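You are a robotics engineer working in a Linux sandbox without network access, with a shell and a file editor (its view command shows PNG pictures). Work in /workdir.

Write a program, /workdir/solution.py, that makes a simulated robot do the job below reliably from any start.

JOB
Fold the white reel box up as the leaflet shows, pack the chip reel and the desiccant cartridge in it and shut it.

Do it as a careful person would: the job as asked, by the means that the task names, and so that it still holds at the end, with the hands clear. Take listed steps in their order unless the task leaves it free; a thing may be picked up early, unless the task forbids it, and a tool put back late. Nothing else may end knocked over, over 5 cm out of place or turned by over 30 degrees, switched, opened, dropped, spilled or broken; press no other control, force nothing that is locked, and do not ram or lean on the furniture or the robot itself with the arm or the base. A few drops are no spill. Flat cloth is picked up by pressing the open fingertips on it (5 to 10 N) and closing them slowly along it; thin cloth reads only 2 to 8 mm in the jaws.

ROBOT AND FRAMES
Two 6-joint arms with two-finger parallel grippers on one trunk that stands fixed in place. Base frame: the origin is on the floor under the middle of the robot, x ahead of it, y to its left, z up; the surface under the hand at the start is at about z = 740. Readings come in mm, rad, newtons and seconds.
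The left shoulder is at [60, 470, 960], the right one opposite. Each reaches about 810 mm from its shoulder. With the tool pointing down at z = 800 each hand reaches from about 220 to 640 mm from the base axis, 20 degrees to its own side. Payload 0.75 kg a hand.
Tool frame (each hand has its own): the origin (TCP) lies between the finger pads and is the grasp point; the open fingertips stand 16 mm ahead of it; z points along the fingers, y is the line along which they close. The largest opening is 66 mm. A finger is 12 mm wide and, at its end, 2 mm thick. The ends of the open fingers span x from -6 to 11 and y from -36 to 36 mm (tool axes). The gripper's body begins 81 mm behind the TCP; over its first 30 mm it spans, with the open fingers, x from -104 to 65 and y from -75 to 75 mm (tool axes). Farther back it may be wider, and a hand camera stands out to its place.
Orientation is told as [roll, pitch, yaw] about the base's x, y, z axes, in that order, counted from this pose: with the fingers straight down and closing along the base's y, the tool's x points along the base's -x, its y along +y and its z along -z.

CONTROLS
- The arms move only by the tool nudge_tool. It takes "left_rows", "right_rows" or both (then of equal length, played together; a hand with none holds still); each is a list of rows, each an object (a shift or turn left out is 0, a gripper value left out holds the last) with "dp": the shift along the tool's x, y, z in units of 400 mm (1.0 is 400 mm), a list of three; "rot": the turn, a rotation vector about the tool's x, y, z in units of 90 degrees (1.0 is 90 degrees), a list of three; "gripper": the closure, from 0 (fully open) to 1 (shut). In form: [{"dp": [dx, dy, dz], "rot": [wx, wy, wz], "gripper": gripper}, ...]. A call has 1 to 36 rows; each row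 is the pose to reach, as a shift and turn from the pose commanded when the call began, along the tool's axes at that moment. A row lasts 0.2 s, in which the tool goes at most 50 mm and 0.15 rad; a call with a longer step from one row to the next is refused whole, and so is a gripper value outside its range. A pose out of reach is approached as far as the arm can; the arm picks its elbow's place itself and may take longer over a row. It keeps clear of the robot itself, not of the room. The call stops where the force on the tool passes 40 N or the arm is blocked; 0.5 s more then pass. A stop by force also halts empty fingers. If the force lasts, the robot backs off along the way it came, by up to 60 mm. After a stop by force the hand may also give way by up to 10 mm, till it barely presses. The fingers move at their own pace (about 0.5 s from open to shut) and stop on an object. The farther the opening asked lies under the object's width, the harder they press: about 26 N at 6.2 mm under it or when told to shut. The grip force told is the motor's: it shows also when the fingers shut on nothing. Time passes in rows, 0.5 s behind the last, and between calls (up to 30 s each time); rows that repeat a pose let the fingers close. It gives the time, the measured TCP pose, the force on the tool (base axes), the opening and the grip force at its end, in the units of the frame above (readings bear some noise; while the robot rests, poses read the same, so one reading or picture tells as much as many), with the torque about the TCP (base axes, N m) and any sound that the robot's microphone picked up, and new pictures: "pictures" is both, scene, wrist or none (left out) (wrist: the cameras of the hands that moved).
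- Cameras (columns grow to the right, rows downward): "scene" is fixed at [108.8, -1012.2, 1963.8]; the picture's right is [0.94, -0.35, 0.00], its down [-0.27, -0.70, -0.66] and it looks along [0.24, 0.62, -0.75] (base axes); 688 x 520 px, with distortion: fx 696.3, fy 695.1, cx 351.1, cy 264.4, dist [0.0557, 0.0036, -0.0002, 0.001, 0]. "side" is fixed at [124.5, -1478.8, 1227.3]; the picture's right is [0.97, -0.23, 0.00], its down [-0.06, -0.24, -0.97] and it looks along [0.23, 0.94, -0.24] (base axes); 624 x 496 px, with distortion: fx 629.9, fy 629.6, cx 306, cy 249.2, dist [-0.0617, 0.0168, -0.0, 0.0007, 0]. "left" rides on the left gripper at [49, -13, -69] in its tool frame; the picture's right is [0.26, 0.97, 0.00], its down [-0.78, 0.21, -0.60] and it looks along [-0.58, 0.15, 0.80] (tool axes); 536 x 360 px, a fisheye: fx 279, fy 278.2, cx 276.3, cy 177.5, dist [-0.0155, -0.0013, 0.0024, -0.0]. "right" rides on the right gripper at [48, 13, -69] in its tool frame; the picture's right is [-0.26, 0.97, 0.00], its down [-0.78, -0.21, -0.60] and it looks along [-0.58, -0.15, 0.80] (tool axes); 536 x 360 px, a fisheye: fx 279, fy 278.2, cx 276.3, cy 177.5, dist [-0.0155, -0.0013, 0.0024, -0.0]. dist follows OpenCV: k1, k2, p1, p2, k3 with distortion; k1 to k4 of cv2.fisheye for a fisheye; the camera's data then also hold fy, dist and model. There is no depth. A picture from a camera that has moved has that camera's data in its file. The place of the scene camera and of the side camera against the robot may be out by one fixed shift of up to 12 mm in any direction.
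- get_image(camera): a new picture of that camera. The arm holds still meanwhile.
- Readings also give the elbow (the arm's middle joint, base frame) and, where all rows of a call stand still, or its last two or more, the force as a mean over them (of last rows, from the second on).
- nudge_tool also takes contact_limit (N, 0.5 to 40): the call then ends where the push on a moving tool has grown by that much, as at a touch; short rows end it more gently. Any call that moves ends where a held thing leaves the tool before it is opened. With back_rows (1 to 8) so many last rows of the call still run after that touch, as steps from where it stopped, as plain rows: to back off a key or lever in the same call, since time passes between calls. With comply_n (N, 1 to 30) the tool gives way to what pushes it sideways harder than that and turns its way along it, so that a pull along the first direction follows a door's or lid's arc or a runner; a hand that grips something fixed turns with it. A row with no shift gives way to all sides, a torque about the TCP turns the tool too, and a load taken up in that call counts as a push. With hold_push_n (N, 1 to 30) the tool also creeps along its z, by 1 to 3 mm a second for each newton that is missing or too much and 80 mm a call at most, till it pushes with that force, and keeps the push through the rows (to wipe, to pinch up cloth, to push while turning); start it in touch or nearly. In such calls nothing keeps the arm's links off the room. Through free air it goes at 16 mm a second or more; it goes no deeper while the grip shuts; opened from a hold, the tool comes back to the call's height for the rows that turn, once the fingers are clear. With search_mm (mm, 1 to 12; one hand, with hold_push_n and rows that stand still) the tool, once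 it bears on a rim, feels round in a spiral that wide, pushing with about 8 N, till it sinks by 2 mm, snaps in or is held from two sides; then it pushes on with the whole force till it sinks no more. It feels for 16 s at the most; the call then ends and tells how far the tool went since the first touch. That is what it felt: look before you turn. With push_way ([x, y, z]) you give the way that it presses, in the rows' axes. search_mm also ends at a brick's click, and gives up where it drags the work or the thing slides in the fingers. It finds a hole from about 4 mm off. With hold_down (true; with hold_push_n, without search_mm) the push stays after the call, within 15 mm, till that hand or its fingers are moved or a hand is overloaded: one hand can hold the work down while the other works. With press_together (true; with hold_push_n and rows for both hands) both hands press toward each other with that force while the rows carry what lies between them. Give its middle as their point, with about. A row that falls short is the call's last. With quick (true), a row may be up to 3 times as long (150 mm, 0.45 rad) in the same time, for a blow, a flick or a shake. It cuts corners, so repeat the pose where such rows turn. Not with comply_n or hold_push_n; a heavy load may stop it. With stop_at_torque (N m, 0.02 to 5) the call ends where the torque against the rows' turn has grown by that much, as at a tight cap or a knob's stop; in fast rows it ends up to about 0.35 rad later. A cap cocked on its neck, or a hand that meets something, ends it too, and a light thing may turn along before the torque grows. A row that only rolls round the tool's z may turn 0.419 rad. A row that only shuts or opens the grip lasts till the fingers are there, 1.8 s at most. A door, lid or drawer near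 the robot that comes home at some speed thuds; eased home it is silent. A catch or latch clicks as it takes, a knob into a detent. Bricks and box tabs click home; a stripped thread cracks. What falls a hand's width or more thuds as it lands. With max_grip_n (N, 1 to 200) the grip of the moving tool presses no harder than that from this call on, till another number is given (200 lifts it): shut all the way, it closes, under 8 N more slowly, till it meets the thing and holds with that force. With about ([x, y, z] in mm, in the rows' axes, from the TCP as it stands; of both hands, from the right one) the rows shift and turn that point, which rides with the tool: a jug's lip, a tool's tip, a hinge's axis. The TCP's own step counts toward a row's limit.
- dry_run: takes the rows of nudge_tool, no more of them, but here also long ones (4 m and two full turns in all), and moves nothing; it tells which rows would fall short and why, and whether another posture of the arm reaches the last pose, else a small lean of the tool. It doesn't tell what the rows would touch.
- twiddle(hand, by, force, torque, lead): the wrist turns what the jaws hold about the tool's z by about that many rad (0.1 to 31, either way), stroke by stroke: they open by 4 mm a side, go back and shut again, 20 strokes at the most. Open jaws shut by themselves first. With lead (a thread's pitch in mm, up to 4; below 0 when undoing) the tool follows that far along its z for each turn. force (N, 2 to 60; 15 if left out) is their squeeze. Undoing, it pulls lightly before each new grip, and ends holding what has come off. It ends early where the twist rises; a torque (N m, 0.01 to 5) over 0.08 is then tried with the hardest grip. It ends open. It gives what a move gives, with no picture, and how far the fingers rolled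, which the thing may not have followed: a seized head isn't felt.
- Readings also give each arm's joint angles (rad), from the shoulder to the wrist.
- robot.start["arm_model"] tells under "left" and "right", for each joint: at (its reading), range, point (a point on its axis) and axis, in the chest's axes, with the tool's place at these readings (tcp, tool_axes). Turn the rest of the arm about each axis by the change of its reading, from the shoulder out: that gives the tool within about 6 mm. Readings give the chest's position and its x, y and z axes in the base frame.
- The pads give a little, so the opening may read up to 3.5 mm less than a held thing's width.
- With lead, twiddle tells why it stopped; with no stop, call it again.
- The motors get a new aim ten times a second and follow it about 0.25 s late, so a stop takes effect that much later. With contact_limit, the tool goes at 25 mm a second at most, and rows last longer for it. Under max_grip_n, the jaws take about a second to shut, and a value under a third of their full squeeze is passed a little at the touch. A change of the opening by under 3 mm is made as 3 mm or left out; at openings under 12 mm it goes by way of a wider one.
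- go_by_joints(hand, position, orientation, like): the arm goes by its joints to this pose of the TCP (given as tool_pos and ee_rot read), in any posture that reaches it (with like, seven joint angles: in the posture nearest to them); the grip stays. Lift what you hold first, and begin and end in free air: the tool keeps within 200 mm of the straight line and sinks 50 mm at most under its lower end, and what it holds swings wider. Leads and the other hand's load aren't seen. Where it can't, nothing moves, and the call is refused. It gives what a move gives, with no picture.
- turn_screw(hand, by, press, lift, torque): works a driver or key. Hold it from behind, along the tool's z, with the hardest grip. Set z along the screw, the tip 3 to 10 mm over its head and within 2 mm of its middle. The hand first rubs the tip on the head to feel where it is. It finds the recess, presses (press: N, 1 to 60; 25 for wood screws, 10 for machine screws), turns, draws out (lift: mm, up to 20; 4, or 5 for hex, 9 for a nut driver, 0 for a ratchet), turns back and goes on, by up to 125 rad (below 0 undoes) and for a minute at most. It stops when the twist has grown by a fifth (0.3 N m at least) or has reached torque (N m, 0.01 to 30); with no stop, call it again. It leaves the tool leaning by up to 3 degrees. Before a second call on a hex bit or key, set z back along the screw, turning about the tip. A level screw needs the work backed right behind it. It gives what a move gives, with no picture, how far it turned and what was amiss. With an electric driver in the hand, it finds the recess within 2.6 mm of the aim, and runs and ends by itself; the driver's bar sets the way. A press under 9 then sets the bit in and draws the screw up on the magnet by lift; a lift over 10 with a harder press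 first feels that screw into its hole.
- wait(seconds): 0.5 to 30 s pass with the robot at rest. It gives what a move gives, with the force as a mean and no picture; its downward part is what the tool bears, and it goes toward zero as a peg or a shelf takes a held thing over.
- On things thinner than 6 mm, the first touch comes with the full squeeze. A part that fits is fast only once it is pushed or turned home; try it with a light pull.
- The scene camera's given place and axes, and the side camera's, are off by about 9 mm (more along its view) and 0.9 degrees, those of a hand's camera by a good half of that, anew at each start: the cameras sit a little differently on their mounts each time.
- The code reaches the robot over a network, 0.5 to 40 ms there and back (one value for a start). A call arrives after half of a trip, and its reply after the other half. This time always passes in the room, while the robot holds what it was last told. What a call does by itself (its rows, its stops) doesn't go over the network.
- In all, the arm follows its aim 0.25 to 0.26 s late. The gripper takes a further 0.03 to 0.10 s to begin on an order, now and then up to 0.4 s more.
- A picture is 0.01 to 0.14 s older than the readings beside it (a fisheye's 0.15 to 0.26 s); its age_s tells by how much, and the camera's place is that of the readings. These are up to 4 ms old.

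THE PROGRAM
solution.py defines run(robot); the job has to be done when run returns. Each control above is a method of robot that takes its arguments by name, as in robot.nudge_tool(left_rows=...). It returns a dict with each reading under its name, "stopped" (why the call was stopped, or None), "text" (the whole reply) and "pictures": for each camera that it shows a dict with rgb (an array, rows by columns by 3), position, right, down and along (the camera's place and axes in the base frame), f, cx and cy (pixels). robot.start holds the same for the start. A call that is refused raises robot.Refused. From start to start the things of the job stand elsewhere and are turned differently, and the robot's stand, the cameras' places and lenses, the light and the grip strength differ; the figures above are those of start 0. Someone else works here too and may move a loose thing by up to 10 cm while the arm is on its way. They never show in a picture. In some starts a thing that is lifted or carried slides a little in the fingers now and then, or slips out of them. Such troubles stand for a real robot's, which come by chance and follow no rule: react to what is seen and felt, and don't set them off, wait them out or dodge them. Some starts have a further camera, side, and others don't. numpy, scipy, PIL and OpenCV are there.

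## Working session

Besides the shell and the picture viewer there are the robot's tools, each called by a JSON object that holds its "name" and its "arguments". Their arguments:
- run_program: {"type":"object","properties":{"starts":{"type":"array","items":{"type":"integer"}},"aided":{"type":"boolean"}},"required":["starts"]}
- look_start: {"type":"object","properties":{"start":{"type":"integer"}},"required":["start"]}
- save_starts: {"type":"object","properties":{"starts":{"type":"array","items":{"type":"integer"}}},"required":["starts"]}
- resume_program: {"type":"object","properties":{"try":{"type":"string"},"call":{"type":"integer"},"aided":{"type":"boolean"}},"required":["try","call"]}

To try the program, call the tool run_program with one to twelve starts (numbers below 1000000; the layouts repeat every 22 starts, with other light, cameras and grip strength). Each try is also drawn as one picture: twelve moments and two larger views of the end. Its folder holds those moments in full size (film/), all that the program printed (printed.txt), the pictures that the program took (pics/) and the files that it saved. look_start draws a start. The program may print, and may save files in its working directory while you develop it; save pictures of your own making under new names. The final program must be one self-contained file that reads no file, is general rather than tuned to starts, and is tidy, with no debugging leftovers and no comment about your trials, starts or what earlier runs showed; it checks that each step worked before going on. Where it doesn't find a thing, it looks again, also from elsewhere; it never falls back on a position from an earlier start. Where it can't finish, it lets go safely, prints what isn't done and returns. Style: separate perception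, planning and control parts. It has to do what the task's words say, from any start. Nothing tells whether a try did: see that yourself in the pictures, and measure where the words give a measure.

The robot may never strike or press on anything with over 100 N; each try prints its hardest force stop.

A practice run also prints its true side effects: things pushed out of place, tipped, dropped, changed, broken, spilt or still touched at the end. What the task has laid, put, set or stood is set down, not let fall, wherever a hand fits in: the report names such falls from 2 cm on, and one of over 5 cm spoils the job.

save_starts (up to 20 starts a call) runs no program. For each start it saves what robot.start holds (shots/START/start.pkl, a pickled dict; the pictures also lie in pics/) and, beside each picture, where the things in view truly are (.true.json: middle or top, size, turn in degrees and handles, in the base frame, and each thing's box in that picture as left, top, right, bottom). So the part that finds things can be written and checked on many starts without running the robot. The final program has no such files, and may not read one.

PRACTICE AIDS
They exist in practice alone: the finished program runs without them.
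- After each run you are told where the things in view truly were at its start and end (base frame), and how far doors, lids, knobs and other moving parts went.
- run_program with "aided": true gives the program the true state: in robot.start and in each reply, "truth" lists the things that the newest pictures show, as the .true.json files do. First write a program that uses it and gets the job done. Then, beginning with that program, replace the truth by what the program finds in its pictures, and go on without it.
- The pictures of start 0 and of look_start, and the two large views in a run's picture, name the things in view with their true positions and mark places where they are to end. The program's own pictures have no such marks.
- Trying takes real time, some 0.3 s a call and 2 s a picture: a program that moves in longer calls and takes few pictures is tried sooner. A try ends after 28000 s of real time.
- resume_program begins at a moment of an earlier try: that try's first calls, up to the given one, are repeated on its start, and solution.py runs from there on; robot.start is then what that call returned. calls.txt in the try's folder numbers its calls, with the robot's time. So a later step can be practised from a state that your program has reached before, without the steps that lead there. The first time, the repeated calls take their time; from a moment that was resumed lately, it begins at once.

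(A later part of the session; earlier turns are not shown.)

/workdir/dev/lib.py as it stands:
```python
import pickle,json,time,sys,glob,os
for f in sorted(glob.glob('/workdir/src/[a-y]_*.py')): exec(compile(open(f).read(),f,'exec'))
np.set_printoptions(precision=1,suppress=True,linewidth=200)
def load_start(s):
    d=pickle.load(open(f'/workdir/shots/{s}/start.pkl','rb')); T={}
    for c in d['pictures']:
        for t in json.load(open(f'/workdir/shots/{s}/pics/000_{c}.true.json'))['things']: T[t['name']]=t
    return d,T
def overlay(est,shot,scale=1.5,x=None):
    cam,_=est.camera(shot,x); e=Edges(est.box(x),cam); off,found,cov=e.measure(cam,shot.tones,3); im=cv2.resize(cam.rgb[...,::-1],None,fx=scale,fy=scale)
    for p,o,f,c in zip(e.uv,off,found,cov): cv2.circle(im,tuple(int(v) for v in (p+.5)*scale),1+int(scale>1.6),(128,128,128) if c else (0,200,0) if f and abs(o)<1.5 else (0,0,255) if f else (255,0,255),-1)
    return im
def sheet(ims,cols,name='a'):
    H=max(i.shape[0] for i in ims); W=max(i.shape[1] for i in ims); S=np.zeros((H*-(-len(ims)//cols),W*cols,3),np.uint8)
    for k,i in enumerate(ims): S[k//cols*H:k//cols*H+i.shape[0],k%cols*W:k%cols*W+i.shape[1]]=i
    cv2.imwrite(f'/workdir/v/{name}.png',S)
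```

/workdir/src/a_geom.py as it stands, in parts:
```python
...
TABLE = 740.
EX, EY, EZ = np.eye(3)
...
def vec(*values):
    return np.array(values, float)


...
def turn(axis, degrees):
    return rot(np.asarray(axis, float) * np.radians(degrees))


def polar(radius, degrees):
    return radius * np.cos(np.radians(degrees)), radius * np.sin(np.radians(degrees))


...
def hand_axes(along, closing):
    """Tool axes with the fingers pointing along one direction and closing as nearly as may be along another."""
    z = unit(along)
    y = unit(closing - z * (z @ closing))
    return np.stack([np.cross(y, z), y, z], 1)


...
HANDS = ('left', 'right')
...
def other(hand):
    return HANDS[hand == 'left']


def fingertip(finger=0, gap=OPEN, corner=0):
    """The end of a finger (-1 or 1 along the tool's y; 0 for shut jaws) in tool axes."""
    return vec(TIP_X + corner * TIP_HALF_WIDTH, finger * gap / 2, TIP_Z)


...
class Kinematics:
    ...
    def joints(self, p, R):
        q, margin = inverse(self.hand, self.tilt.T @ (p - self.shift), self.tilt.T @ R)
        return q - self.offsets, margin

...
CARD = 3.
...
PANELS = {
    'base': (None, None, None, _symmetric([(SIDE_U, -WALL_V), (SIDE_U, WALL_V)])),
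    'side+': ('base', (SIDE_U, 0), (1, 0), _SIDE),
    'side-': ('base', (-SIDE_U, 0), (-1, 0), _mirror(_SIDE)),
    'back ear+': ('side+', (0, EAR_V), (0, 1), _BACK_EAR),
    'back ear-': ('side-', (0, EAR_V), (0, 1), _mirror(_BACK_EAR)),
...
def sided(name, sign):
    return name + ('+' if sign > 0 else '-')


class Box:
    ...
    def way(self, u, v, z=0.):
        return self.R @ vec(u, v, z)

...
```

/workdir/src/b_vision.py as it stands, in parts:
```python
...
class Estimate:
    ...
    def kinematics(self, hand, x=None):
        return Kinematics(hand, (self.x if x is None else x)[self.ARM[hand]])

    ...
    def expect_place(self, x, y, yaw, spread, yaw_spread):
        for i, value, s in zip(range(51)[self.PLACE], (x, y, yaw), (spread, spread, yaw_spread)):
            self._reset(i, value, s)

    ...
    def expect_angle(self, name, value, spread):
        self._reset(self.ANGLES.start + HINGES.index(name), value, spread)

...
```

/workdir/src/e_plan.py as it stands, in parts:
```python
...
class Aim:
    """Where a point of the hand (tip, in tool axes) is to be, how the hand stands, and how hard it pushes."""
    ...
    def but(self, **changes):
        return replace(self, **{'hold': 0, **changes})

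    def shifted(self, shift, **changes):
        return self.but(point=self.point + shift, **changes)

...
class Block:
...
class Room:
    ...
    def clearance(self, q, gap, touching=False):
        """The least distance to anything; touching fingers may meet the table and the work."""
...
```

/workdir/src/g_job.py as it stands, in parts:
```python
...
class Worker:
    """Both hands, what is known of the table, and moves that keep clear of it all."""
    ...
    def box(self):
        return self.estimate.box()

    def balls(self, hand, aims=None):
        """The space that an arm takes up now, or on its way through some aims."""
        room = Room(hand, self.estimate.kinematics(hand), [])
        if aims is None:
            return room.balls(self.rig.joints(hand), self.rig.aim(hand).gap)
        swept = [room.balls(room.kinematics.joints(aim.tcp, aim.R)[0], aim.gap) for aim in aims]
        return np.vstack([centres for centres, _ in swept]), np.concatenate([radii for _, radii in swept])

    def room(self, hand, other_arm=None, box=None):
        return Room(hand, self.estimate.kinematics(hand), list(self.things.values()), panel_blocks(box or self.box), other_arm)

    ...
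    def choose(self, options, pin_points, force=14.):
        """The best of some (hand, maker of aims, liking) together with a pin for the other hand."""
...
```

```bash
cd /workdir
cat > src/e_plan2.py <<'E'
# ======================================================================================================
# Planning: folds
# ======================================================================================================

@dataclass
class Crease:
    """A place on the crease of a panel whose parent lies on the table."""
    hinge: np.ndarray
    out: np.ndarray
    length: float

    @classmethod
    def of(cls, box, name, along):
        _, point, out, outline = PANELS[name]
        point = vec(*point) + along * vec(*out)[::-1] ** 2
        return cls(box.at(*point, CARD / 2), box.way(*out), ((outline - point) @ out).max())

    def at(self, radius, degrees, behind=0.):
        """A point in the plane of the panel when it is folded so far, or some way behind its outer face."""
        return self.hinge + self.radial(degrees) * radius - self.normal(degrees) * behind

    def radial(self, degrees):
        c, s = polar(1, degrees)
        return self.out * c + EZ * s

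    def normal(self, degrees):
        return self.radial(degrees + 90)

    def hand(self, finger, lean, swing):
        """A pad facing the panel's edge, leaning under it and swung along it; also the finger's lower corner."""
        R = turn(np.cross(EZ, self.out), lean) @ turn(self.out, swing) @ hand_axes(-EZ, finger * self.out)
        return R, fingertip(finger, corner=-np.sign(R[2, 0]) * (abs(swing) > 2))


def spring_back(degrees):
    return np.interp(degrees, (0, 15, 31, 70, 110, 140), (0, 12, 22, 40, 56, 65))


CREASE_STIFFNESS = 7.5


def roll_stages(box, name, along, finger, lean, swing, top=33., push=6.5):
    """Lift the card by the edge of a panel, so that it bends at the crease of the opposite, pinned one."""
    crease = Crease.of(box, name, along)
    axis = Crease(crease.hinge - 2 * abs(PANELS[name][1][0]) * crease.out, crease.out, 0)
    radius = np.linalg.norm(crease.hinge - axis.hinge) + crease.length
    R, tip = crease.hand(finger, lean, swing)
    edge = Aim(crease.at(crease.length, 0) - .5 * EZ, R, tip, pace=4)
    beside = edge.shifted(5 * crease.out)

    def lifted(degrees, pace):
        return edge.but(point=axis.at(radius - degrees / 25, degrees, .5), pace=pace,
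                        force=axis.normal(degrees) * min(1, .4 + degrees / 30) - axis.radial(degrees) * push)

    hover = beside.shifted(30 * EZ, pace=30, hold=1)
    return [hover, beside.shifted(6 * EZ, pace=30), beside.but(force=-3 * EZ), edge.but(force=-(push + 2.5) * crease.out - 3 * EZ),
            edge.but(force=-push * crease.out, hold=1), lifted(1, 1.5), lifted(3, 3),
            *(lifted(a, 8) for a in np.linspace(8, top, 4)), *(lifted(a, 14) for a in np.linspace(top, 1, 4)[1:]),
            edge.shifted(10 * crease.out + 5 * EZ), hover.but()]


def fold_stages(box, name, along, finger, lean, swing, final=150.):
    """Put a pad under the raised edge of a panel and push the panel up and over."""
    crease, start = Crease.of(box, name, along), max(box.angles[name], 6.)
    R, tip = crease.hand(finger, lean, swing)
    down, slope = -crease.radial(90 - lean - 4.5), 90 - lean - 4.5
    radius = crease.length - 13

    def pushed(degrees):
        moment = CREASE_STIFFNESS * max(spring_back(degrees) - max(spring_back(start + 22) + start - degrees, 0) * .9, 0)
        if degrees < slope:
            edge = crease.at(crease.length, degrees, CARD / 2)
            point = edge + down * min(np.interp(degrees, (10, 45), (7, 13)), (edge[2] - TABLE - 1) / -down[2])
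            force = crease.normal(degrees) * moment / crease.length - crease.radial(degrees) * 4 * np.cos(np.radians(degrees))
        else:
            point, force = crease.at(radius, degrees, CARD / 2 + .5), crease.normal(degrees) * moment / radius
        return Aim(point, R, tip, force=force, pace=7)

    first = pushed(start).but(pace=4)
    beside = first.shifted(9 * crease.out, force=np.zeros(3))
    hover = beside.shifted(EZ * (crease.at(crease.length, start)[2] + 22 - beside.point[2]), pace=30, hold=1)
    return [hover, beside.shifted(6 * EZ, pace=30), beside, first, *(pushed(a) for a in np.arange(start + 12, final - 6, 14)), pushed(final)]


E
cat > dev/feas.py <<'E'
exec(open('/workdir/dev/lib.py').read())
from functools import partial
class FR:
    start=load_start(4)[0]
def worker(x,y,yaw,angles={}):
    w=Worker(FR); w.estimate.expect_place(x,y,np.radians(yaw),1,.01)
    for k,v in angles.items(): w.estimate.expect_angle(k,v,1)
    w.things['leaflet']=Block(vec(715,0,870),turn(EY,-52),vec(170,300,6)); return w
def why(w,h,aims,other_arm=None):
    r=w.room(h,other_arm); qs=[r.kinematics.joints(a.tcp,a.R) for a in aims]
    return 'm%.2f c%.0f'%(min(m for q,m in qs),min(r.clearance(q,a.gap,True) for (q,m),a in zip(qs,aims)))
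E
cat > dev/f1.py <<'E'
exec(open('/workdir/dev/feas.py').read())
for x,y,yaw in((410,-10,18),(410,-60,20),(410,-100,20),(420,-60,28),(390,-60,20),(440,-60,20),(410,-60,8),(400,-60,-15)):
    w=worker(x,y,yaw); t=time.time(); print(x,y,yaw)
    for s in(-1,1):
        n=sided('side',s)
        for tag,fn,leans,swings,pins in(('roll',roll_stages,(12,),(0,) if s<0 else (0,-15,15),lambda m:[w.box.at(-s*137,np.clip(m.keywords['along']+dv,-65,65),CARD) for dv in(0,-40,40)]),('fold',fold_stages,(8,),(0,-20,20),lambda m:[w.box.at(-s*u,np.clip(m.keywords['along'],-65,65),CARD) for u in(60,20)])):
            opts=[(h,partial(fn,name=n,along=V,finger=f,lean=L,swing=sw),-abs(sw)/200) for h in HANDS for V in(-85,0,85) for f in(1,-1) for L in leans for sw in swings]
            e,h,m,pin=w.choose(opts,pins)
            if m: A=m(w.box); print('   ',n,tag,'%.2f'%e,h,list(m.keywords.values())[1:],why(w,h,A),'pin',why(w,other(h),pin,w.balls(h,A)))
            else: print('   ',n,tag,'none')
print(time.time()-t)
E
python3 dev/f1.py
```

```text
410 -10 18
    side- roll 0.51 right [0, -1, 12, 0] m0.46 c24 pin m0.22 c35
    side- fold 0.34 right [0, -1, 8, 0] m0.42 c32 pin m0.13 c14
    side+ roll 0.51 left [85, -1, 12, -15] m0.22 c47 pin m0.44 c46
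    side+ fold 0.70 left [85, -1, 8, -20] m0.30 c48 pin m0.31 c29
410 -60 20
    side- roll 0.56 right [0, -1, 12, 0] m0.34 c26 pin m0.24 c35
    side- fold 0.33 right [0, -1, 8, 0] m0.40 c34 pin m0.21 c11
    side+ roll 0.24 left [85, -1, 12, -15] m0.13 c51 pin m0.49 c43
    side+ fold 0.49 left [85, -1, 8, -20] m0.23 c53 pin m0.23 c20
410 -100 20
    side- roll 0.22 right [0, -1, 12, 0] m0.26 c26 pin m0.12 c35
    side- fold 0.24 right [0, -1, 8, 0] m0.32 c34 pin m0.09 c12
    side+ roll none
    side+ fold 0.16 left [85, -1, 8, -20] m0.11 c53 pin m0.50 c16
420 -60 28
    side- roll 0.68 right [0, 1, 12, 0] m0.30 c45 pin m0.28 c35
    side- fold 0.44 right [0, -1, 8, 0] m0.37 c56 pin m0.17 c11
    side+ roll 0.55 left [85, -1, 12, -15] m0.24 c61 pin m0.47 c44
    side+ fold 0.64 left [85, -1, 8, -20] m0.31 c63 pin m0.22 c23
390 -60 20
    side- roll 0.10 right [-85, 1, 12, 0] m0.20 c32 pin m0.04 c7
    side- fold 0.27 right [0, -1, 8, 0] m0.39 c15 pin m0.25 c12
    side+ roll 0.46 left [85, -1, 12, -15] m0.21 c67 pin m0.47 c36
    side+ fold 0.66 left [85, -1, 8, -20] m0.29 c63 pin m0.45 c20
440 -60 20
    side- roll 0.31 right [0, 1, 12, 0] m0.37 c53 pin m0.15 c23
    side- fold 0.33 right [0, -1, 8, 0] m0.43 c63 pin m0.14 c9
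    side+ roll none
    side+ fold 0.16 left [85, -1, 8, -20] m0.11 c28 pin m0.38 c24
410 -60 8
    side- roll 0.26 right [0, -1, 12, 0] m0.25 c16 pin m0.08 c20
    side- fold 0.14 right [0, -1, 8, 0] m0.37 c24 pin m0.17 c2
    side+ roll none
    side+ fold none
400 -60 -15
    side- roll 0.70 left [85, 1, 12, 0] m0.43 c32 pin m0.26 c34
    side- fold 0.51 left [85, 1, 8, 0] m0.42 c40 pin m0.29 c15
    side+ roll 0.64 right [-85, 1, 12, 15] m0.34 c49 pin m0.23 c40
    side+ fold 0.67 right [-85, 1, 8, 20] m0.39 c51 pin m0.23 c25
1.1404473781585693
```

```bash
cd /workdir; ls; ls src dev; wc -l src/* dev/*.py; cat src/a_geom.py
```

```text
__pycache__
dev
pics
runs
shots
solution.py
src
start0
v
dev:
an3.py
an4.py
an5.py
an6.py
an7.py
an8.py
an9.py
base.py
e1.py
e10.py
e11.py
e12.py
e13.py
e14.py
e15.py
e16.py
e2.py
e3.py
e4.py
e5.py
e6.py
e7.py
e8.py
e9.py
f1.py
fake.py
feas.py
geo1.py
lib.py
mk
mk.sh
mkr.sh
model.py
mot.py
p0.py
pre.py
sheet.py
shim.py
t.py
t1.py
tv.py
vis0.py
w1.py
w2.py
w3.py

src:
a_geom.py
b_vision.py
e_plan.py
e_plan2.py
f_control.py
g_job.py
   262 src/a_geom.py
   391 src/b_vision.py
   171 src/e_plan.py
    84 src/e_plan2.py
   147 src/f_control.py
    83 src/g_job.py
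    22 dev/an3.py
    17 dev/an4.py
    12 dev/an5.py
    14 dev/an6.py
    53 dev/an7.py
    35 dev/an8.py
    29 dev/an9.py
    71 dev/base.py
    18 dev/e1.py
    21 dev/e10.py
    21 dev/e11.py
    29 dev/e12.py
    21 dev/e13.py
    19 dev/e14.py
    31 dev/e15.py
    23 dev/e16.py
    27 dev/e2.py
    18 dev/e3.py
    35 dev/e4.py
    35 dev/e5.py
    36 dev/e6.py
    27 dev/e7.py
    24 dev/e8.py
    16 dev/e9.py
    11 dev/f1.py
    33 dev/fake.py
    11 dev/feas.py
    26 dev/geo1.py
    16 dev/lib.py
    68 dev/model.py
   137 dev/mot.py
    32 dev/p0.py
    20 dev/pre.py
    10 dev/sheet.py
    62 dev/shim.py
    12 dev/t.py
    11 dev/t1.py
    12 dev/tv.py
    76 dev/vis0.py
    31 dev/w1.py
    18 dev/w2.py
    22 dev/w3.py
  2400 total
"""Fold the reel box, pack the chip reel and the desiccant cartridge, and shut it.

Lengths are in mm and forces in N; angles are in rad, except hinge angles and hand attitudes (degrees).
The box frame has its origin on the table under the middle of the base, u across the box and v toward the lid.
"""
import copy
from dataclasses import dataclass, field, replace

import cv2
import numpy as np
from scipy.spatial.transform import Rotation

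# ======================================================================================================
# Geometry
# ======================================================================================================

TABLE = 740.
EX, EY, EZ = np.eye(3)
HAND_DOWN = np.diag([-1., 1., -1.])


class Failure(Exception):
    """A step could not be done."""


class Unreachable(Failure):
    """A pose is out of reach or too near to something."""


def vec(*values):
    return np.array(values, float)


def unit(v):
    v = np.asarray(v, float)
    return v / (np.linalg.norm(v, axis=-1, keepdims=True) + 1e-12)


def rot(v):
    return cv2.Rodrigues(np.asarray(v, float))[0]


def rotvec(R):
    return Rotation.from_matrix(R).as_rotvec()


def turn(axis, degrees):
    return rot(np.asarray(axis, float) * np.radians(degrees))


def polar(radius, degrees):
    return radius * np.cos(np.radians(degrees)), radius * np.sin(np.radians(degrees))


def wrap(angle):
    return (angle + np.pi) % (2 * np.pi) - np.pi


def twist(axis, point):
    """Angular and linear velocity of a unit turn about an axis through a point."""
    return np.r_[axis, np.cross(point, axis)]


def slide(axis):
    return np.r_[0., 0., 0., axis]


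def hand_axes(along, closing):
    """Tool axes with the fingers pointing along one direction and closing as nearly as may be along another."""
    z = unit(along)
    y = unit(closing - z * (z @ closing))
    return np.stack([np.cross(y, z), y, z], 1)


def inside(outline, points):
    a = np.asarray(outline, float)
    b = np.roll(a, -1, 0)
    x, y = points[..., 0, None], points[..., 1, None]
    crossing = a[:, 0] + (y - a[:, 1]) * (b[:, 0] - a[:, 0]) / (b[:, 1] - a[:, 1] + 1e-9)
    return (((a[:, 1] > y) != (b[:, 1] > y)) & (x < crossing)).sum(-1) % 2 == 1


# ======================================================================================================
# Models: the arms
# ======================================================================================================

HANDS = ('left', 'right')
SHOULDER = {'left': vec(60, 470, 960), 'right': vec(60, -470, 960)}
UPPER_ARM, FOREARM, WRIST, ELBOW_OFFSET = 305.94, 300., 199.75, 0.1974
SHOULDER_LIMIT, ROLL_LIMIT, PITCH_LIMIT = 1.2217, 3.054, 2.199
OPEN = 66.
TIP_X, TIP_Z, TIP_HALF_WIDTH = 3.5, 16., 5.2


def other(hand):
    return HANDS[hand == 'left']


def fingertip(finger=0, gap=OPEN, corner=0):
    """The end of a finger (-1 or 1 along the tool's y; 0 for shut jaws) in tool axes."""
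    return vec(TIP_X + corner * TIP_HALF_WIDTH, finger * gap / 2, TIP_Z)


def _about_y(a):
    c, s = np.cos(a), np.sin(a)
    return np.array([[c, 0, s], [0, 1, 0], [-s, 0, c]])


def _about_z(a):
    c, s = np.cos(a), np.sin(a)
    return np.array([[c, -s, 0], [s, c, 0], [0, 0, 1]])


class Posture:
    """Forward kinematics. Joints: waist, shoulder, elbow, forearm roll, wrist pitch, wrist roll."""

    def __init__(self, hand, q):
        waist = _about_z(q[0])
        forearm = waist @ _about_y(q[1] + q[2])
        rolled = forearm @ _about_z(q[3])
        self.R = rolled @ _about_y(q[4]) @ _about_z(q[5])
        self.shoulder = SHOULDER[hand]
        self.elbow = self.shoulder + UPPER_ARM * (waist @ _about_y(q[1] + ELBOW_OFFSET))[:, 2]
        self.wrist = self.elbow + FOREARM * forearm[:, 2]
        self.p = self.wrist + WRIST * self.R[:, 2]
        self.axes = np.array([EZ, waist[:, 1], waist[:, 1], forearm[:, 2], rolled[:, 1], self.R[:, 2]])
        self.origins = np.array([self.shoulder, self.shoulder, self.elbow, self.wrist, self.wrist, self.wrist])

    def jacobian(self, point):
        """Velocity of a point of the hand for each joint."""
        return np.cross(self.axes, point - self.origins)


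def inverse(hand, p, R):
    """Joint angles for a pose of the TCP, and their margin to the limits (negative: out of reach)."""
    wrist = p - WRIST * R[:, 2] - SHOULDER[hand]
    waist, radius, distance = np.arctan2(wrist[1], wrist[0]), np.hypot(wrist[0], wrist[1]), np.linalg.norm(wrist)
    cosine = (distance ** 2 - UPPER_ARM ** 2 - FOREARM ** 2) / (2 * UPPER_ARM * FOREARM)
    bend = np.arccos(np.clip(cosine, -1, 1))
    upper = np.arctan2(radius, wrist[2]) - np.arctan2(FOREARM * np.sin(bend), UPPER_ARM + FOREARM * np.cos(bend))
    M = (_about_z(waist) @ _about_y(upper + bend)).T @ R
    q = vec(waist, upper - ELBOW_OFFSET, bend + ELBOW_OFFSET,
            np.arctan2(M[1, 2], M[0, 2]), np.arccos(np.clip(M[2, 2], -1, 1)), np.arctan2(M[2, 1], -M[2, 0]))
    margin = min(SHOULDER_LIMIT - q[1], bend - .2 - max(cosine - 1, 0), 2.7 - bend, ROLL_LIMIT - abs(q[3]),
                 q[4] - .2, PITCH_LIMIT - q[4], ROLL_LIMIT - abs(q[5]))
    return q, margin


class Kinematics:
    """An arm with its errors: six joint offsets, a shift of its foot and two tilts of it."""
    USUAL = vec(0, 0, 0, 0, 0, 0, 0, 0, 4.5, 0, 0)
    SPREAD = vec(.015, .02, .02, .035, .025, .035, 3, 3, 3, .005, .005)

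    def __init__(self, hand, errors):
        self.hand, self.offsets = hand, errors[:6]
        self.tilt = rot([errors[9], errors[10], 0])
        self.shift = SHOULDER[hand] - self.tilt @ SHOULDER[hand] + errors[6:9]

    def pose(self, q):
        posture = Posture(self.hand, q + self.offsets)
        return self.tilt @ posture.p + self.shift, self.tilt @ posture.R

    def joints(self, p, R):
        q, margin = inverse(self.hand, self.tilt.T @ (p - self.shift), self.tilt.T @ R)
        return q - self.offsets, margin

    def twists(self, q):
        """How each error moves the hand."""
        posture = Posture(self.hand, q + self.offsets)
        return np.array([twist(a, o) for a, o in zip(posture.axes, posture.origins)]
                        + [slide(a) for a in np.eye(3)] + [twist(a, posture.shoulder) for a in (EX, EY)])


# ======================================================================================================
# Models: the box
# ======================================================================================================

CARD = 3.
SIDE_U, EAR_V, WALL_V, WALL, LID_V, FLAP_V, WING_U = 106.5, 108.2, 111.6, 51.6, 162.5, 375.6, 102.


def _mirror(outline):
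    return [(-u, v) for u, v in outline][::-1]


def _symmetric(half):
    return half + _mirror(half)


_SIDE = [(SIDE_U, -EAR_V), (158.1, -EAR_V), (158.1, EAR_V), (SIDE_U, EAR_V)]
_BACK_EAR = [(109.5, EAR_V), (156.3, EAR_V), (156.3, 147.5), (146.3, 166.5), (109.5, 166.5)]
_FRONT_EAR = [(109.5, -169.5), (146.3, -169.5), (156.3, -150.5), (156.3, -EAR_V), (109.5, -EAR_V)]
_WING = [(WING_U, 167), (113, 171.5), (124, 181.5), (136, 197), (145.5, 215), (145.5, 352), (WING_U, 369)]
_INNER = [(43, -221), (45, -224), (73, -224), (75, -221), (102, -221), (104, -169.2)]

# name: parent, a point on the crease, direction away from the crease, outline; all on the flat blank
PANELS = {
    'base': (None, None, None, _symmetric([(SIDE_U, -WALL_V), (SIDE_U, WALL_V)])),
    'side+': ('base', (SIDE_U, 0), (1, 0), _SIDE),
    'side-': ('base', (-SIDE_U, 0), (-1, 0), _mirror(_SIDE)),
    'back ear+': ('side+', (0, EAR_V), (0, 1), _BACK_EAR),
    'back ear-': ('side-', (0, EAR_V), (0, 1), _mirror(_BACK_EAR)),
    'front ear+': ('side+', (0, -EAR_V), (0, -1), _FRONT_EAR),
    'front ear-': ('side-', (0, -EAR_V), (0, -1), _mirror(_FRONT_EAR)),
    'front': ('base', (0, -WALL_V), (0, -1), _symmetric([(108, -162.7), (108, -WALL_V)])),
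    'top': ('front', (0, -162.7), (0, -1), _symmetric([(104.3, -169.2), (104.3, -162.7)])),
    'inner': ('top', (0, -169.2), (0, -1), _symmetric(_INNER)),
    'back': ('base', (0, WALL_V), (0, 1), _symmetric([(108, WALL_V), (108, LID_V)])),
    'lid': ('back', (0, LID_V), (0, 1), _symmetric([(WING_U, LID_V), (WING_U, FLAP_V)])),
    'wing+': ('lid', (WING_U, 0), (1, 0), _WING),
    'wing-': ('lid', (-WING_U, 0), (-1, 0), _mirror(_WING)),
    'flap': ('lid', (0, FLAP_V), (0, 1), _symmetric([(99, FLAP_V), (86, 418.5)])),
}
NAMES = list(PANELS)
HINGES = NAMES[1:]


def _lineage(name):
    return [name] + _lineage(PANELS[name][0]) if name else []


CARRIES = np.array([[hinge in _lineage(name) for hinge in HINGES] for name in NAMES])


def sided(name, sign):
    return name + ('+' if sign > 0 else '-')


class Box:
    """The box at one place, with its hinges at given angles."""

    def __init__(self, x, y, yaw, angles=None):
        self.origin, self.yaw, self.R = vec(x, y, TABLE), yaw, _about_z(yaw)
        self.angles = {name: 0. for name in HINGES} | (angles or {})
        self.frames, self.hinges = {'base': (self.R, self.origin)}, {}
        for name in HINGES:
            parent, point, out, _ = PANELS[name]
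            R, t = self.frames[parent]
            axis, centre = vec(out[1], -out[0], 0), vec(*point, CARD / 2)
            folded = R @ turn(axis, self.angles[name])
            self.frames[name] = (folded, t + (R - folded) @ centre)
            self.hinges[name] = (R @ axis, t + R @ centre)

    def folded(self, angles):
        return Box(*self.origin[:2], self.yaw, self.angles | angles)

    def at(self, u, v, z=0., panel='base'):
        R, t = self.frames[panel]
        return t + R @ vec(u, v, z)

    def way(self, u, v, z=0.):
        return self.R @ vec(u, v, z)

    def local(self, points):
        return (points - self.origin) @ self.R

    def place(self, points, panels):
        """Where points of the flat blank are now."""
        R, t = (np.array([self.frames[name][i] for name in NAMES])[panels] for i in (0, 1))
        return np.einsum('nij,nj->ni', R, points) + t
```

```bash
cd /workdir; cat src/e_plan.py src/e_plan2.py
```

```text
# ======================================================================================================
# Planning: paths of a hand and the room around it
# ======================================================================================================

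@dataclass(frozen=True)
class Aim:
    """Where a point of the hand (tip, in tool axes) is to be, how the hand stands, and how hard it pushes."""
    point: np.ndarray
    R: np.ndarray
    tip: np.ndarray = field(default_factory=fingertip)
    gap: float = OPEN
    force: np.ndarray = field(default_factory=lambda: np.zeros(3))
    pace: float = 30.
    hold: int = 0

    @property
    def tcp(self):
        return self.point - self.R @ self.tip

    def but(self, **changes):
        return replace(self, **{'hold': 0, **changes})

    def shifted(self, shift, **changes):
        return self.but(point=self.point + shift, **changes)

    def by(self, tip):
        """The same pose, told by another point of the hand."""
        return self.but(point=self.tcp + self.R @ tip, tip=tip)

    def free(self):
        return self.but(force=np.zeros(3), pace=30.)


def rows_between(start, aims, turn_pace=.11):
    """One aim for each row on the way through the given aims."""
    rows = []
    for end in aims:
        spin = rotvec(start.R.T @ end.R)
        count = int(np.ceil(max(1, np.linalg.norm(end.point - start.point) / end.pace, np.linalg.norm(spin) / turn_pace,
                                np.linalg.norm(end.force - start.force) / 4) - 1e-6))
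        for share in np.arange(1, count + 1) / count:
            mix = {key: getattr(start, key) * (1 - share) + getattr(end, key) * share for key in ('point', 'tip', 'force')}
            rows.append(Aim(R=start.R @ rot(spin * share), gap=end.gap, **mix))
        rows += rows[-1:] * end.hold
        start = end
    return rows


def attitude(heading, lean, roll=0.):
    """Fingers leaning from straight down toward a heading; at no roll the jaws close level, the camera underneath."""
    return turn(EZ, heading) @ turn(EY, -lean) @ HAND_DOWN @ turn(EZ, roll)


@dataclass
class Block:
    centre: np.ndarray
    R: np.ndarray
    half: np.ndarray

    def distance(self, points):
        beyond = abs((points - self.centre) @ self.R) - self.half
        return np.linalg.norm(np.maximum(beyond, 0), axis=-1) + np.minimum(beyond.max(-1), 0)


def panel_blocks(box):
    blocks = []
    for name in NAMES:
        low, high = np.min(PANELS[name][3], 0), np.max(PANELS[name][3], 0)
        blocks.append(Block(box.at(*(low + high) / 2, CARD / 2, name), box.frames[name][0], vec(*(high - low) / 2, CARD / 2)))
    return blocks


PLATFORM = Block(vec(-135, 0, 808), np.eye(3), vec(300, 900, 27))
MAST = Block(vec(-60, 0, 1200), np.eye(3), vec(60, 60, 400))

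# Balls that cover a hand, in tool axes: x, y, z, radius. Those of the fingers count y from the pad.
FINGER_BALLS = np.array([(3.5, 2, 11, 5), (3, 5, 1, 8), (2, 9, -12, 12), (0, 13, -30, 17), (-3, 17, -52, 24), (-3, 18, -74, 26)], float)
BODY_BALLS = np.array([(0, -56, -98, 22), (0, 56, -98, 22), (0, -22, -102, 28), (0, 22, -102, 28), (49, 0, -76, 25),
                       (-80, 0, -112, 32), (-48, 0, -126, 28), (0, 0, -135, 40), (0, 0, -170, 36), (0, 0, -200, 36)], float)
FINGERS = 2 * len(FINGER_BALLS)


def arm_balls(hand, q, gap):
    """Centres and radii of balls that cover an arm, fingers first."""
    posture = Posture(hand, q)
    finger = FINGER_BALLS + vec(0, gap / 2, 0, 0)
    balls = np.vstack([finger, finger * vec(1, -1, 1, 1), BODY_BALLS])
    links = np.vstack([np.linspace(posture.wrist, posture.elbow, 8)[1:], np.linspace(posture.elbow, posture.shoulder, 6)[1:-1]])
    return np.vstack([posture.p + balls[:, :3] @ posture.R.T, links]), np.r_[balls[:, 3], np.full(len(links), 38.)]


class Room:
    """What one arm has to keep clear of."""

    def __init__(self, hand, kinematics, blocks, work=(), other_arm=None):
        self.hand, self.kinematics, self.other_arm = hand, kinematics, other_arm
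        self.blocks, self.work = [PLATFORM, MAST, *blocks], list(work)

    def balls(self, q, gap):
        centres, radii = arm_balls(self.hand, q + self.kinematics.offsets, gap)
        return centres @ self.kinematics.tilt.T + self.kinematics.shift, radii

    def clearance(self, q, gap, touching=False):
        """The least distance to anything; touching fingers may meet the table and the work."""
        centres, radii = self.balls(q, gap)
        near = np.min([centres[:, 2] - TABLE] + [block.distance(centres) for block in self.work], 0)
        if touching:
            near[:FINGERS] = np.inf
        near = np.min([near] + [block.distance(centres) for block in self.blocks], 0)
        if self.other_arm:
            others, other_radii = self.other_arm
            near = np.minimum(near, (np.linalg.norm(centres[:, None] - others, axis=2) - other_radii).min(1))
        return (near - radii).min()

    def ease(self, aims, touching=True):
        """How comfortably the arm follows these aims: at least 0 where it can, 1 where there is room to spare."""
        least, last = np.inf, None
        for aim in aims:
            q, margin = self.kinematics.joints(aim.tcp, aim.R)
            if margin < 0 or last is not None and abs(q - last).max() > 1.2:
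                return min(margin, -.01) - 1
            least, last = min(least, (margin - .02) / .35, (self.clearance(q, aim.gap, touching) - 6) / 35), q
        return least

    def _passes(self, postures, gap, spare):
        """Whether the way keeps its distance; near its ends it need keep no more than they do."""
        tips = np.array([Posture(self.hand, q).p for q in postures])
        gone = np.r_[0, np.cumsum(np.linalg.norm(np.diff(tips, axis=0), axis=1))]
        first, last = (self.clearance(postures[i], gap) - 3 for i in (0, -1))
        needed = np.minimum(spare, np.minimum(first + .25 * gone, last + .25 * (gone[-1] - gone)))
        order = np.argsort(abs(np.arange(len(postures)) - len(postures) / 2))
        return all(self.clearance(postures[i], gap) >= needed[i] for i in order)

    def _steps(self, corners):
        postures = [corners[0]]
        for a, b in zip(corners, corners[1:]):
            fine = [Posture(self.hand, q) for q in np.linspace(a, b, 7)]
            length = max(max(np.linalg.norm(s.p - t.p) / 38, np.linalg.norm(rotvec(s.R.T @ t.R)) / .125) for s, t in zip(fine, fine[1:]))
            postures += list(np.linspace(a, b, int(np.ceil(6 * length)) + 1)[1:])
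        return postures

    def _raised(self, q, height):
        """A posture with the hand higher, drawn in as far as the arm needs."""
        p, R = self.kinematics.pose(q)
        inward = unit((SHOULDER[self.hand] - p) * vec(1, 1, 0))
        for share in (0, .3, .6, 1):
            raised, margin = self.kinematics.joints(p + height * (EZ + share * inward), R)
            if margin > 0 and abs(raised - q).max() < 1.5:
                return raised
        return q

    def way(self, start, goal, gap, spare=25.):
        """Joint angles, row by row, on a clear way between two postures."""
        ways = [[start, goal]]
        for height in (40, 80, 130, 190, 260):
            ways += [[start, self._raised((start + goal) / 2, height), goal],
                     [start, self._raised(start, height), self._raised(goal, height), goal]]
        rng = np.random.default_rng(0)
        for _ in range(60):
            a, b = self._raised(start, rng.uniform(30, 200)), self._raised(goal, rng.uniform(30, 200))
            middle = (a + b) / 2 + rng.normal(size=6) * vec(.3, .3, .25, .3, .3, .6)
            if inverse(self.hand, Posture(self.hand, middle).p, Posture(self.hand, middle).R)[1] > 0 and middle[4] > 0:
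                ways.append([start, a, middle, b, goal])
        for room in (spare, spare / 2):
            for corners in ways:
                postures = self._steps(corners)
                if self._passes(postures, gap, room):
                    return postures[1:]
        raise Unreachable(f'no clear way for the {self.hand} hand')


# ======================================================================================================
# Planning: folds
# ======================================================================================================

@dataclass
class Crease:
    """A place on the crease of a panel whose parent lies on the table."""
    hinge: np.ndarray
    out: np.ndarray
    length: float

    @classmethod
    def of(cls, box, name, along):
        _, point, out, outline = PANELS[name]
        point = vec(*point) + along * vec(*out)[::-1] ** 2
        return cls(box.at(*point, CARD / 2), box.way(*out), ((outline - point) @ out).max())

    def at(self, radius, degrees, behind=0.):
        """A point in the plane of the panel when it is folded so far, or some way behind its outer face."""
        return self.hinge + self.radial(degrees) * radius - self.normal(degrees) * behind

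    def radial(self, degrees):
        c, s = polar(1, degrees)
        return self.out * c + EZ * s

    def normal(self, degrees):
        return self.radial(degrees + 90)

    def hand(self, finger, lean, swing):
        """A pad facing the panel's edge, leaning under it and swung along it; also the finger's lower corner."""
        R = turn(np.cross(EZ, self.out), lean) @ turn(self.out, swing) @ hand_axes(-EZ, finger * self.out)
        return R, fingertip(finger, corner=-np.sign(R[2, 0]) * (abs(swing) > 2))


def spring_back(degrees):
    return np.interp(degrees, (0, 15, 31, 70, 110, 140), (0, 12, 22, 40, 56, 65))


CREASE_STIFFNESS = 7.5


def roll_stages(box, name, along, finger, lean, swing, top=33., push=6.5):
    """Lift the card by the edge of a panel, so that it bends at the crease of the opposite, pinned one."""
    crease = Crease.of(box, name, along)
    axis = Crease(crease.hinge - 2 * abs(PANELS[name][1][0]) * crease.out, crease.out, 0)
    radius = np.linalg.norm(crease.hinge - axis.hinge) + crease.length
    R, tip = crease.hand(finger, lean, swing)
    edge = Aim(crease.at(crease.length, 0) - .5 * EZ, R, tip, pace=4)
    beside = edge.shifted(5 * crease.out)

    def lifted(degrees, pace):
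        return edge.but(point=axis.at(radius - degrees / 25, degrees, .5), pace=pace,
                        force=axis.normal(degrees) * min(1, .4 + degrees / 30) - axis.radial(degrees) * push)

    hover = beside.shifted(30 * EZ, pace=30, hold=1)
    return [hover, beside.shifted(6 * EZ, pace=30), beside.but(force=-3 * EZ), edge.but(force=-(push + 2.5) * crease.out - 3 * EZ),
            edge.but(force=-push * crease.out, hold=1), lifted(1, 1.5), lifted(3, 3),
            *(lifted(a, 8) for a in np.linspace(8, top, 4)), *(lifted(a, 14) for a in np.linspace(top, 1, 4)[1:]),
            edge.shifted(10 * crease.out + 5 * EZ), hover.but()]


def fold_stages(box, name, along, finger, lean, swing, final=150.):
    """Put a pad under the raised edge of a panel and push the panel up and over."""
    crease, start = Crease.of(box, name, along), max(box.angles[name], 6.)
    R, tip = crease.hand(finger, lean, swing)
    down, slope = -crease.radial(90 - lean - 4.5), 90 - lean - 4.5
    radius = crease.length - 13

    def pushed(degrees):
        moment = CREASE_STIFFNESS * max(spring_back(degrees) - max(spring_back(start + 22) + start - degrees, 0) * .9, 0)
        if degrees < slope:
            edge = crease.at(crease.length, degrees, CARD / 2)
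            point = edge + down * min(np.interp(degrees, (10, 45), (7, 13)), (edge[2] - TABLE - 1) / -down[2])
            force = crease.normal(degrees) * moment / crease.length - crease.radial(degrees) * 4 * np.cos(np.radians(degrees))
        else:
            point, force = crease.at(radius, degrees, CARD / 2 + .5), crease.normal(degrees) * moment / radius
        return Aim(point, R, tip, force=force, pace=7)

    first = pushed(start).but(pace=4)
    beside = first.shifted(9 * crease.out, force=np.zeros(3))
    hover = beside.shifted(EZ * (crease.at(crease.length, start)[2] + 22 - beside.point[2]), pace=30, hold=1)
    return [hover, beside.shifted(6 * EZ, pace=30), beside, first, *(pushed(a) for a in np.arange(start + 12, final - 6, 14)), pushed(final)]
```

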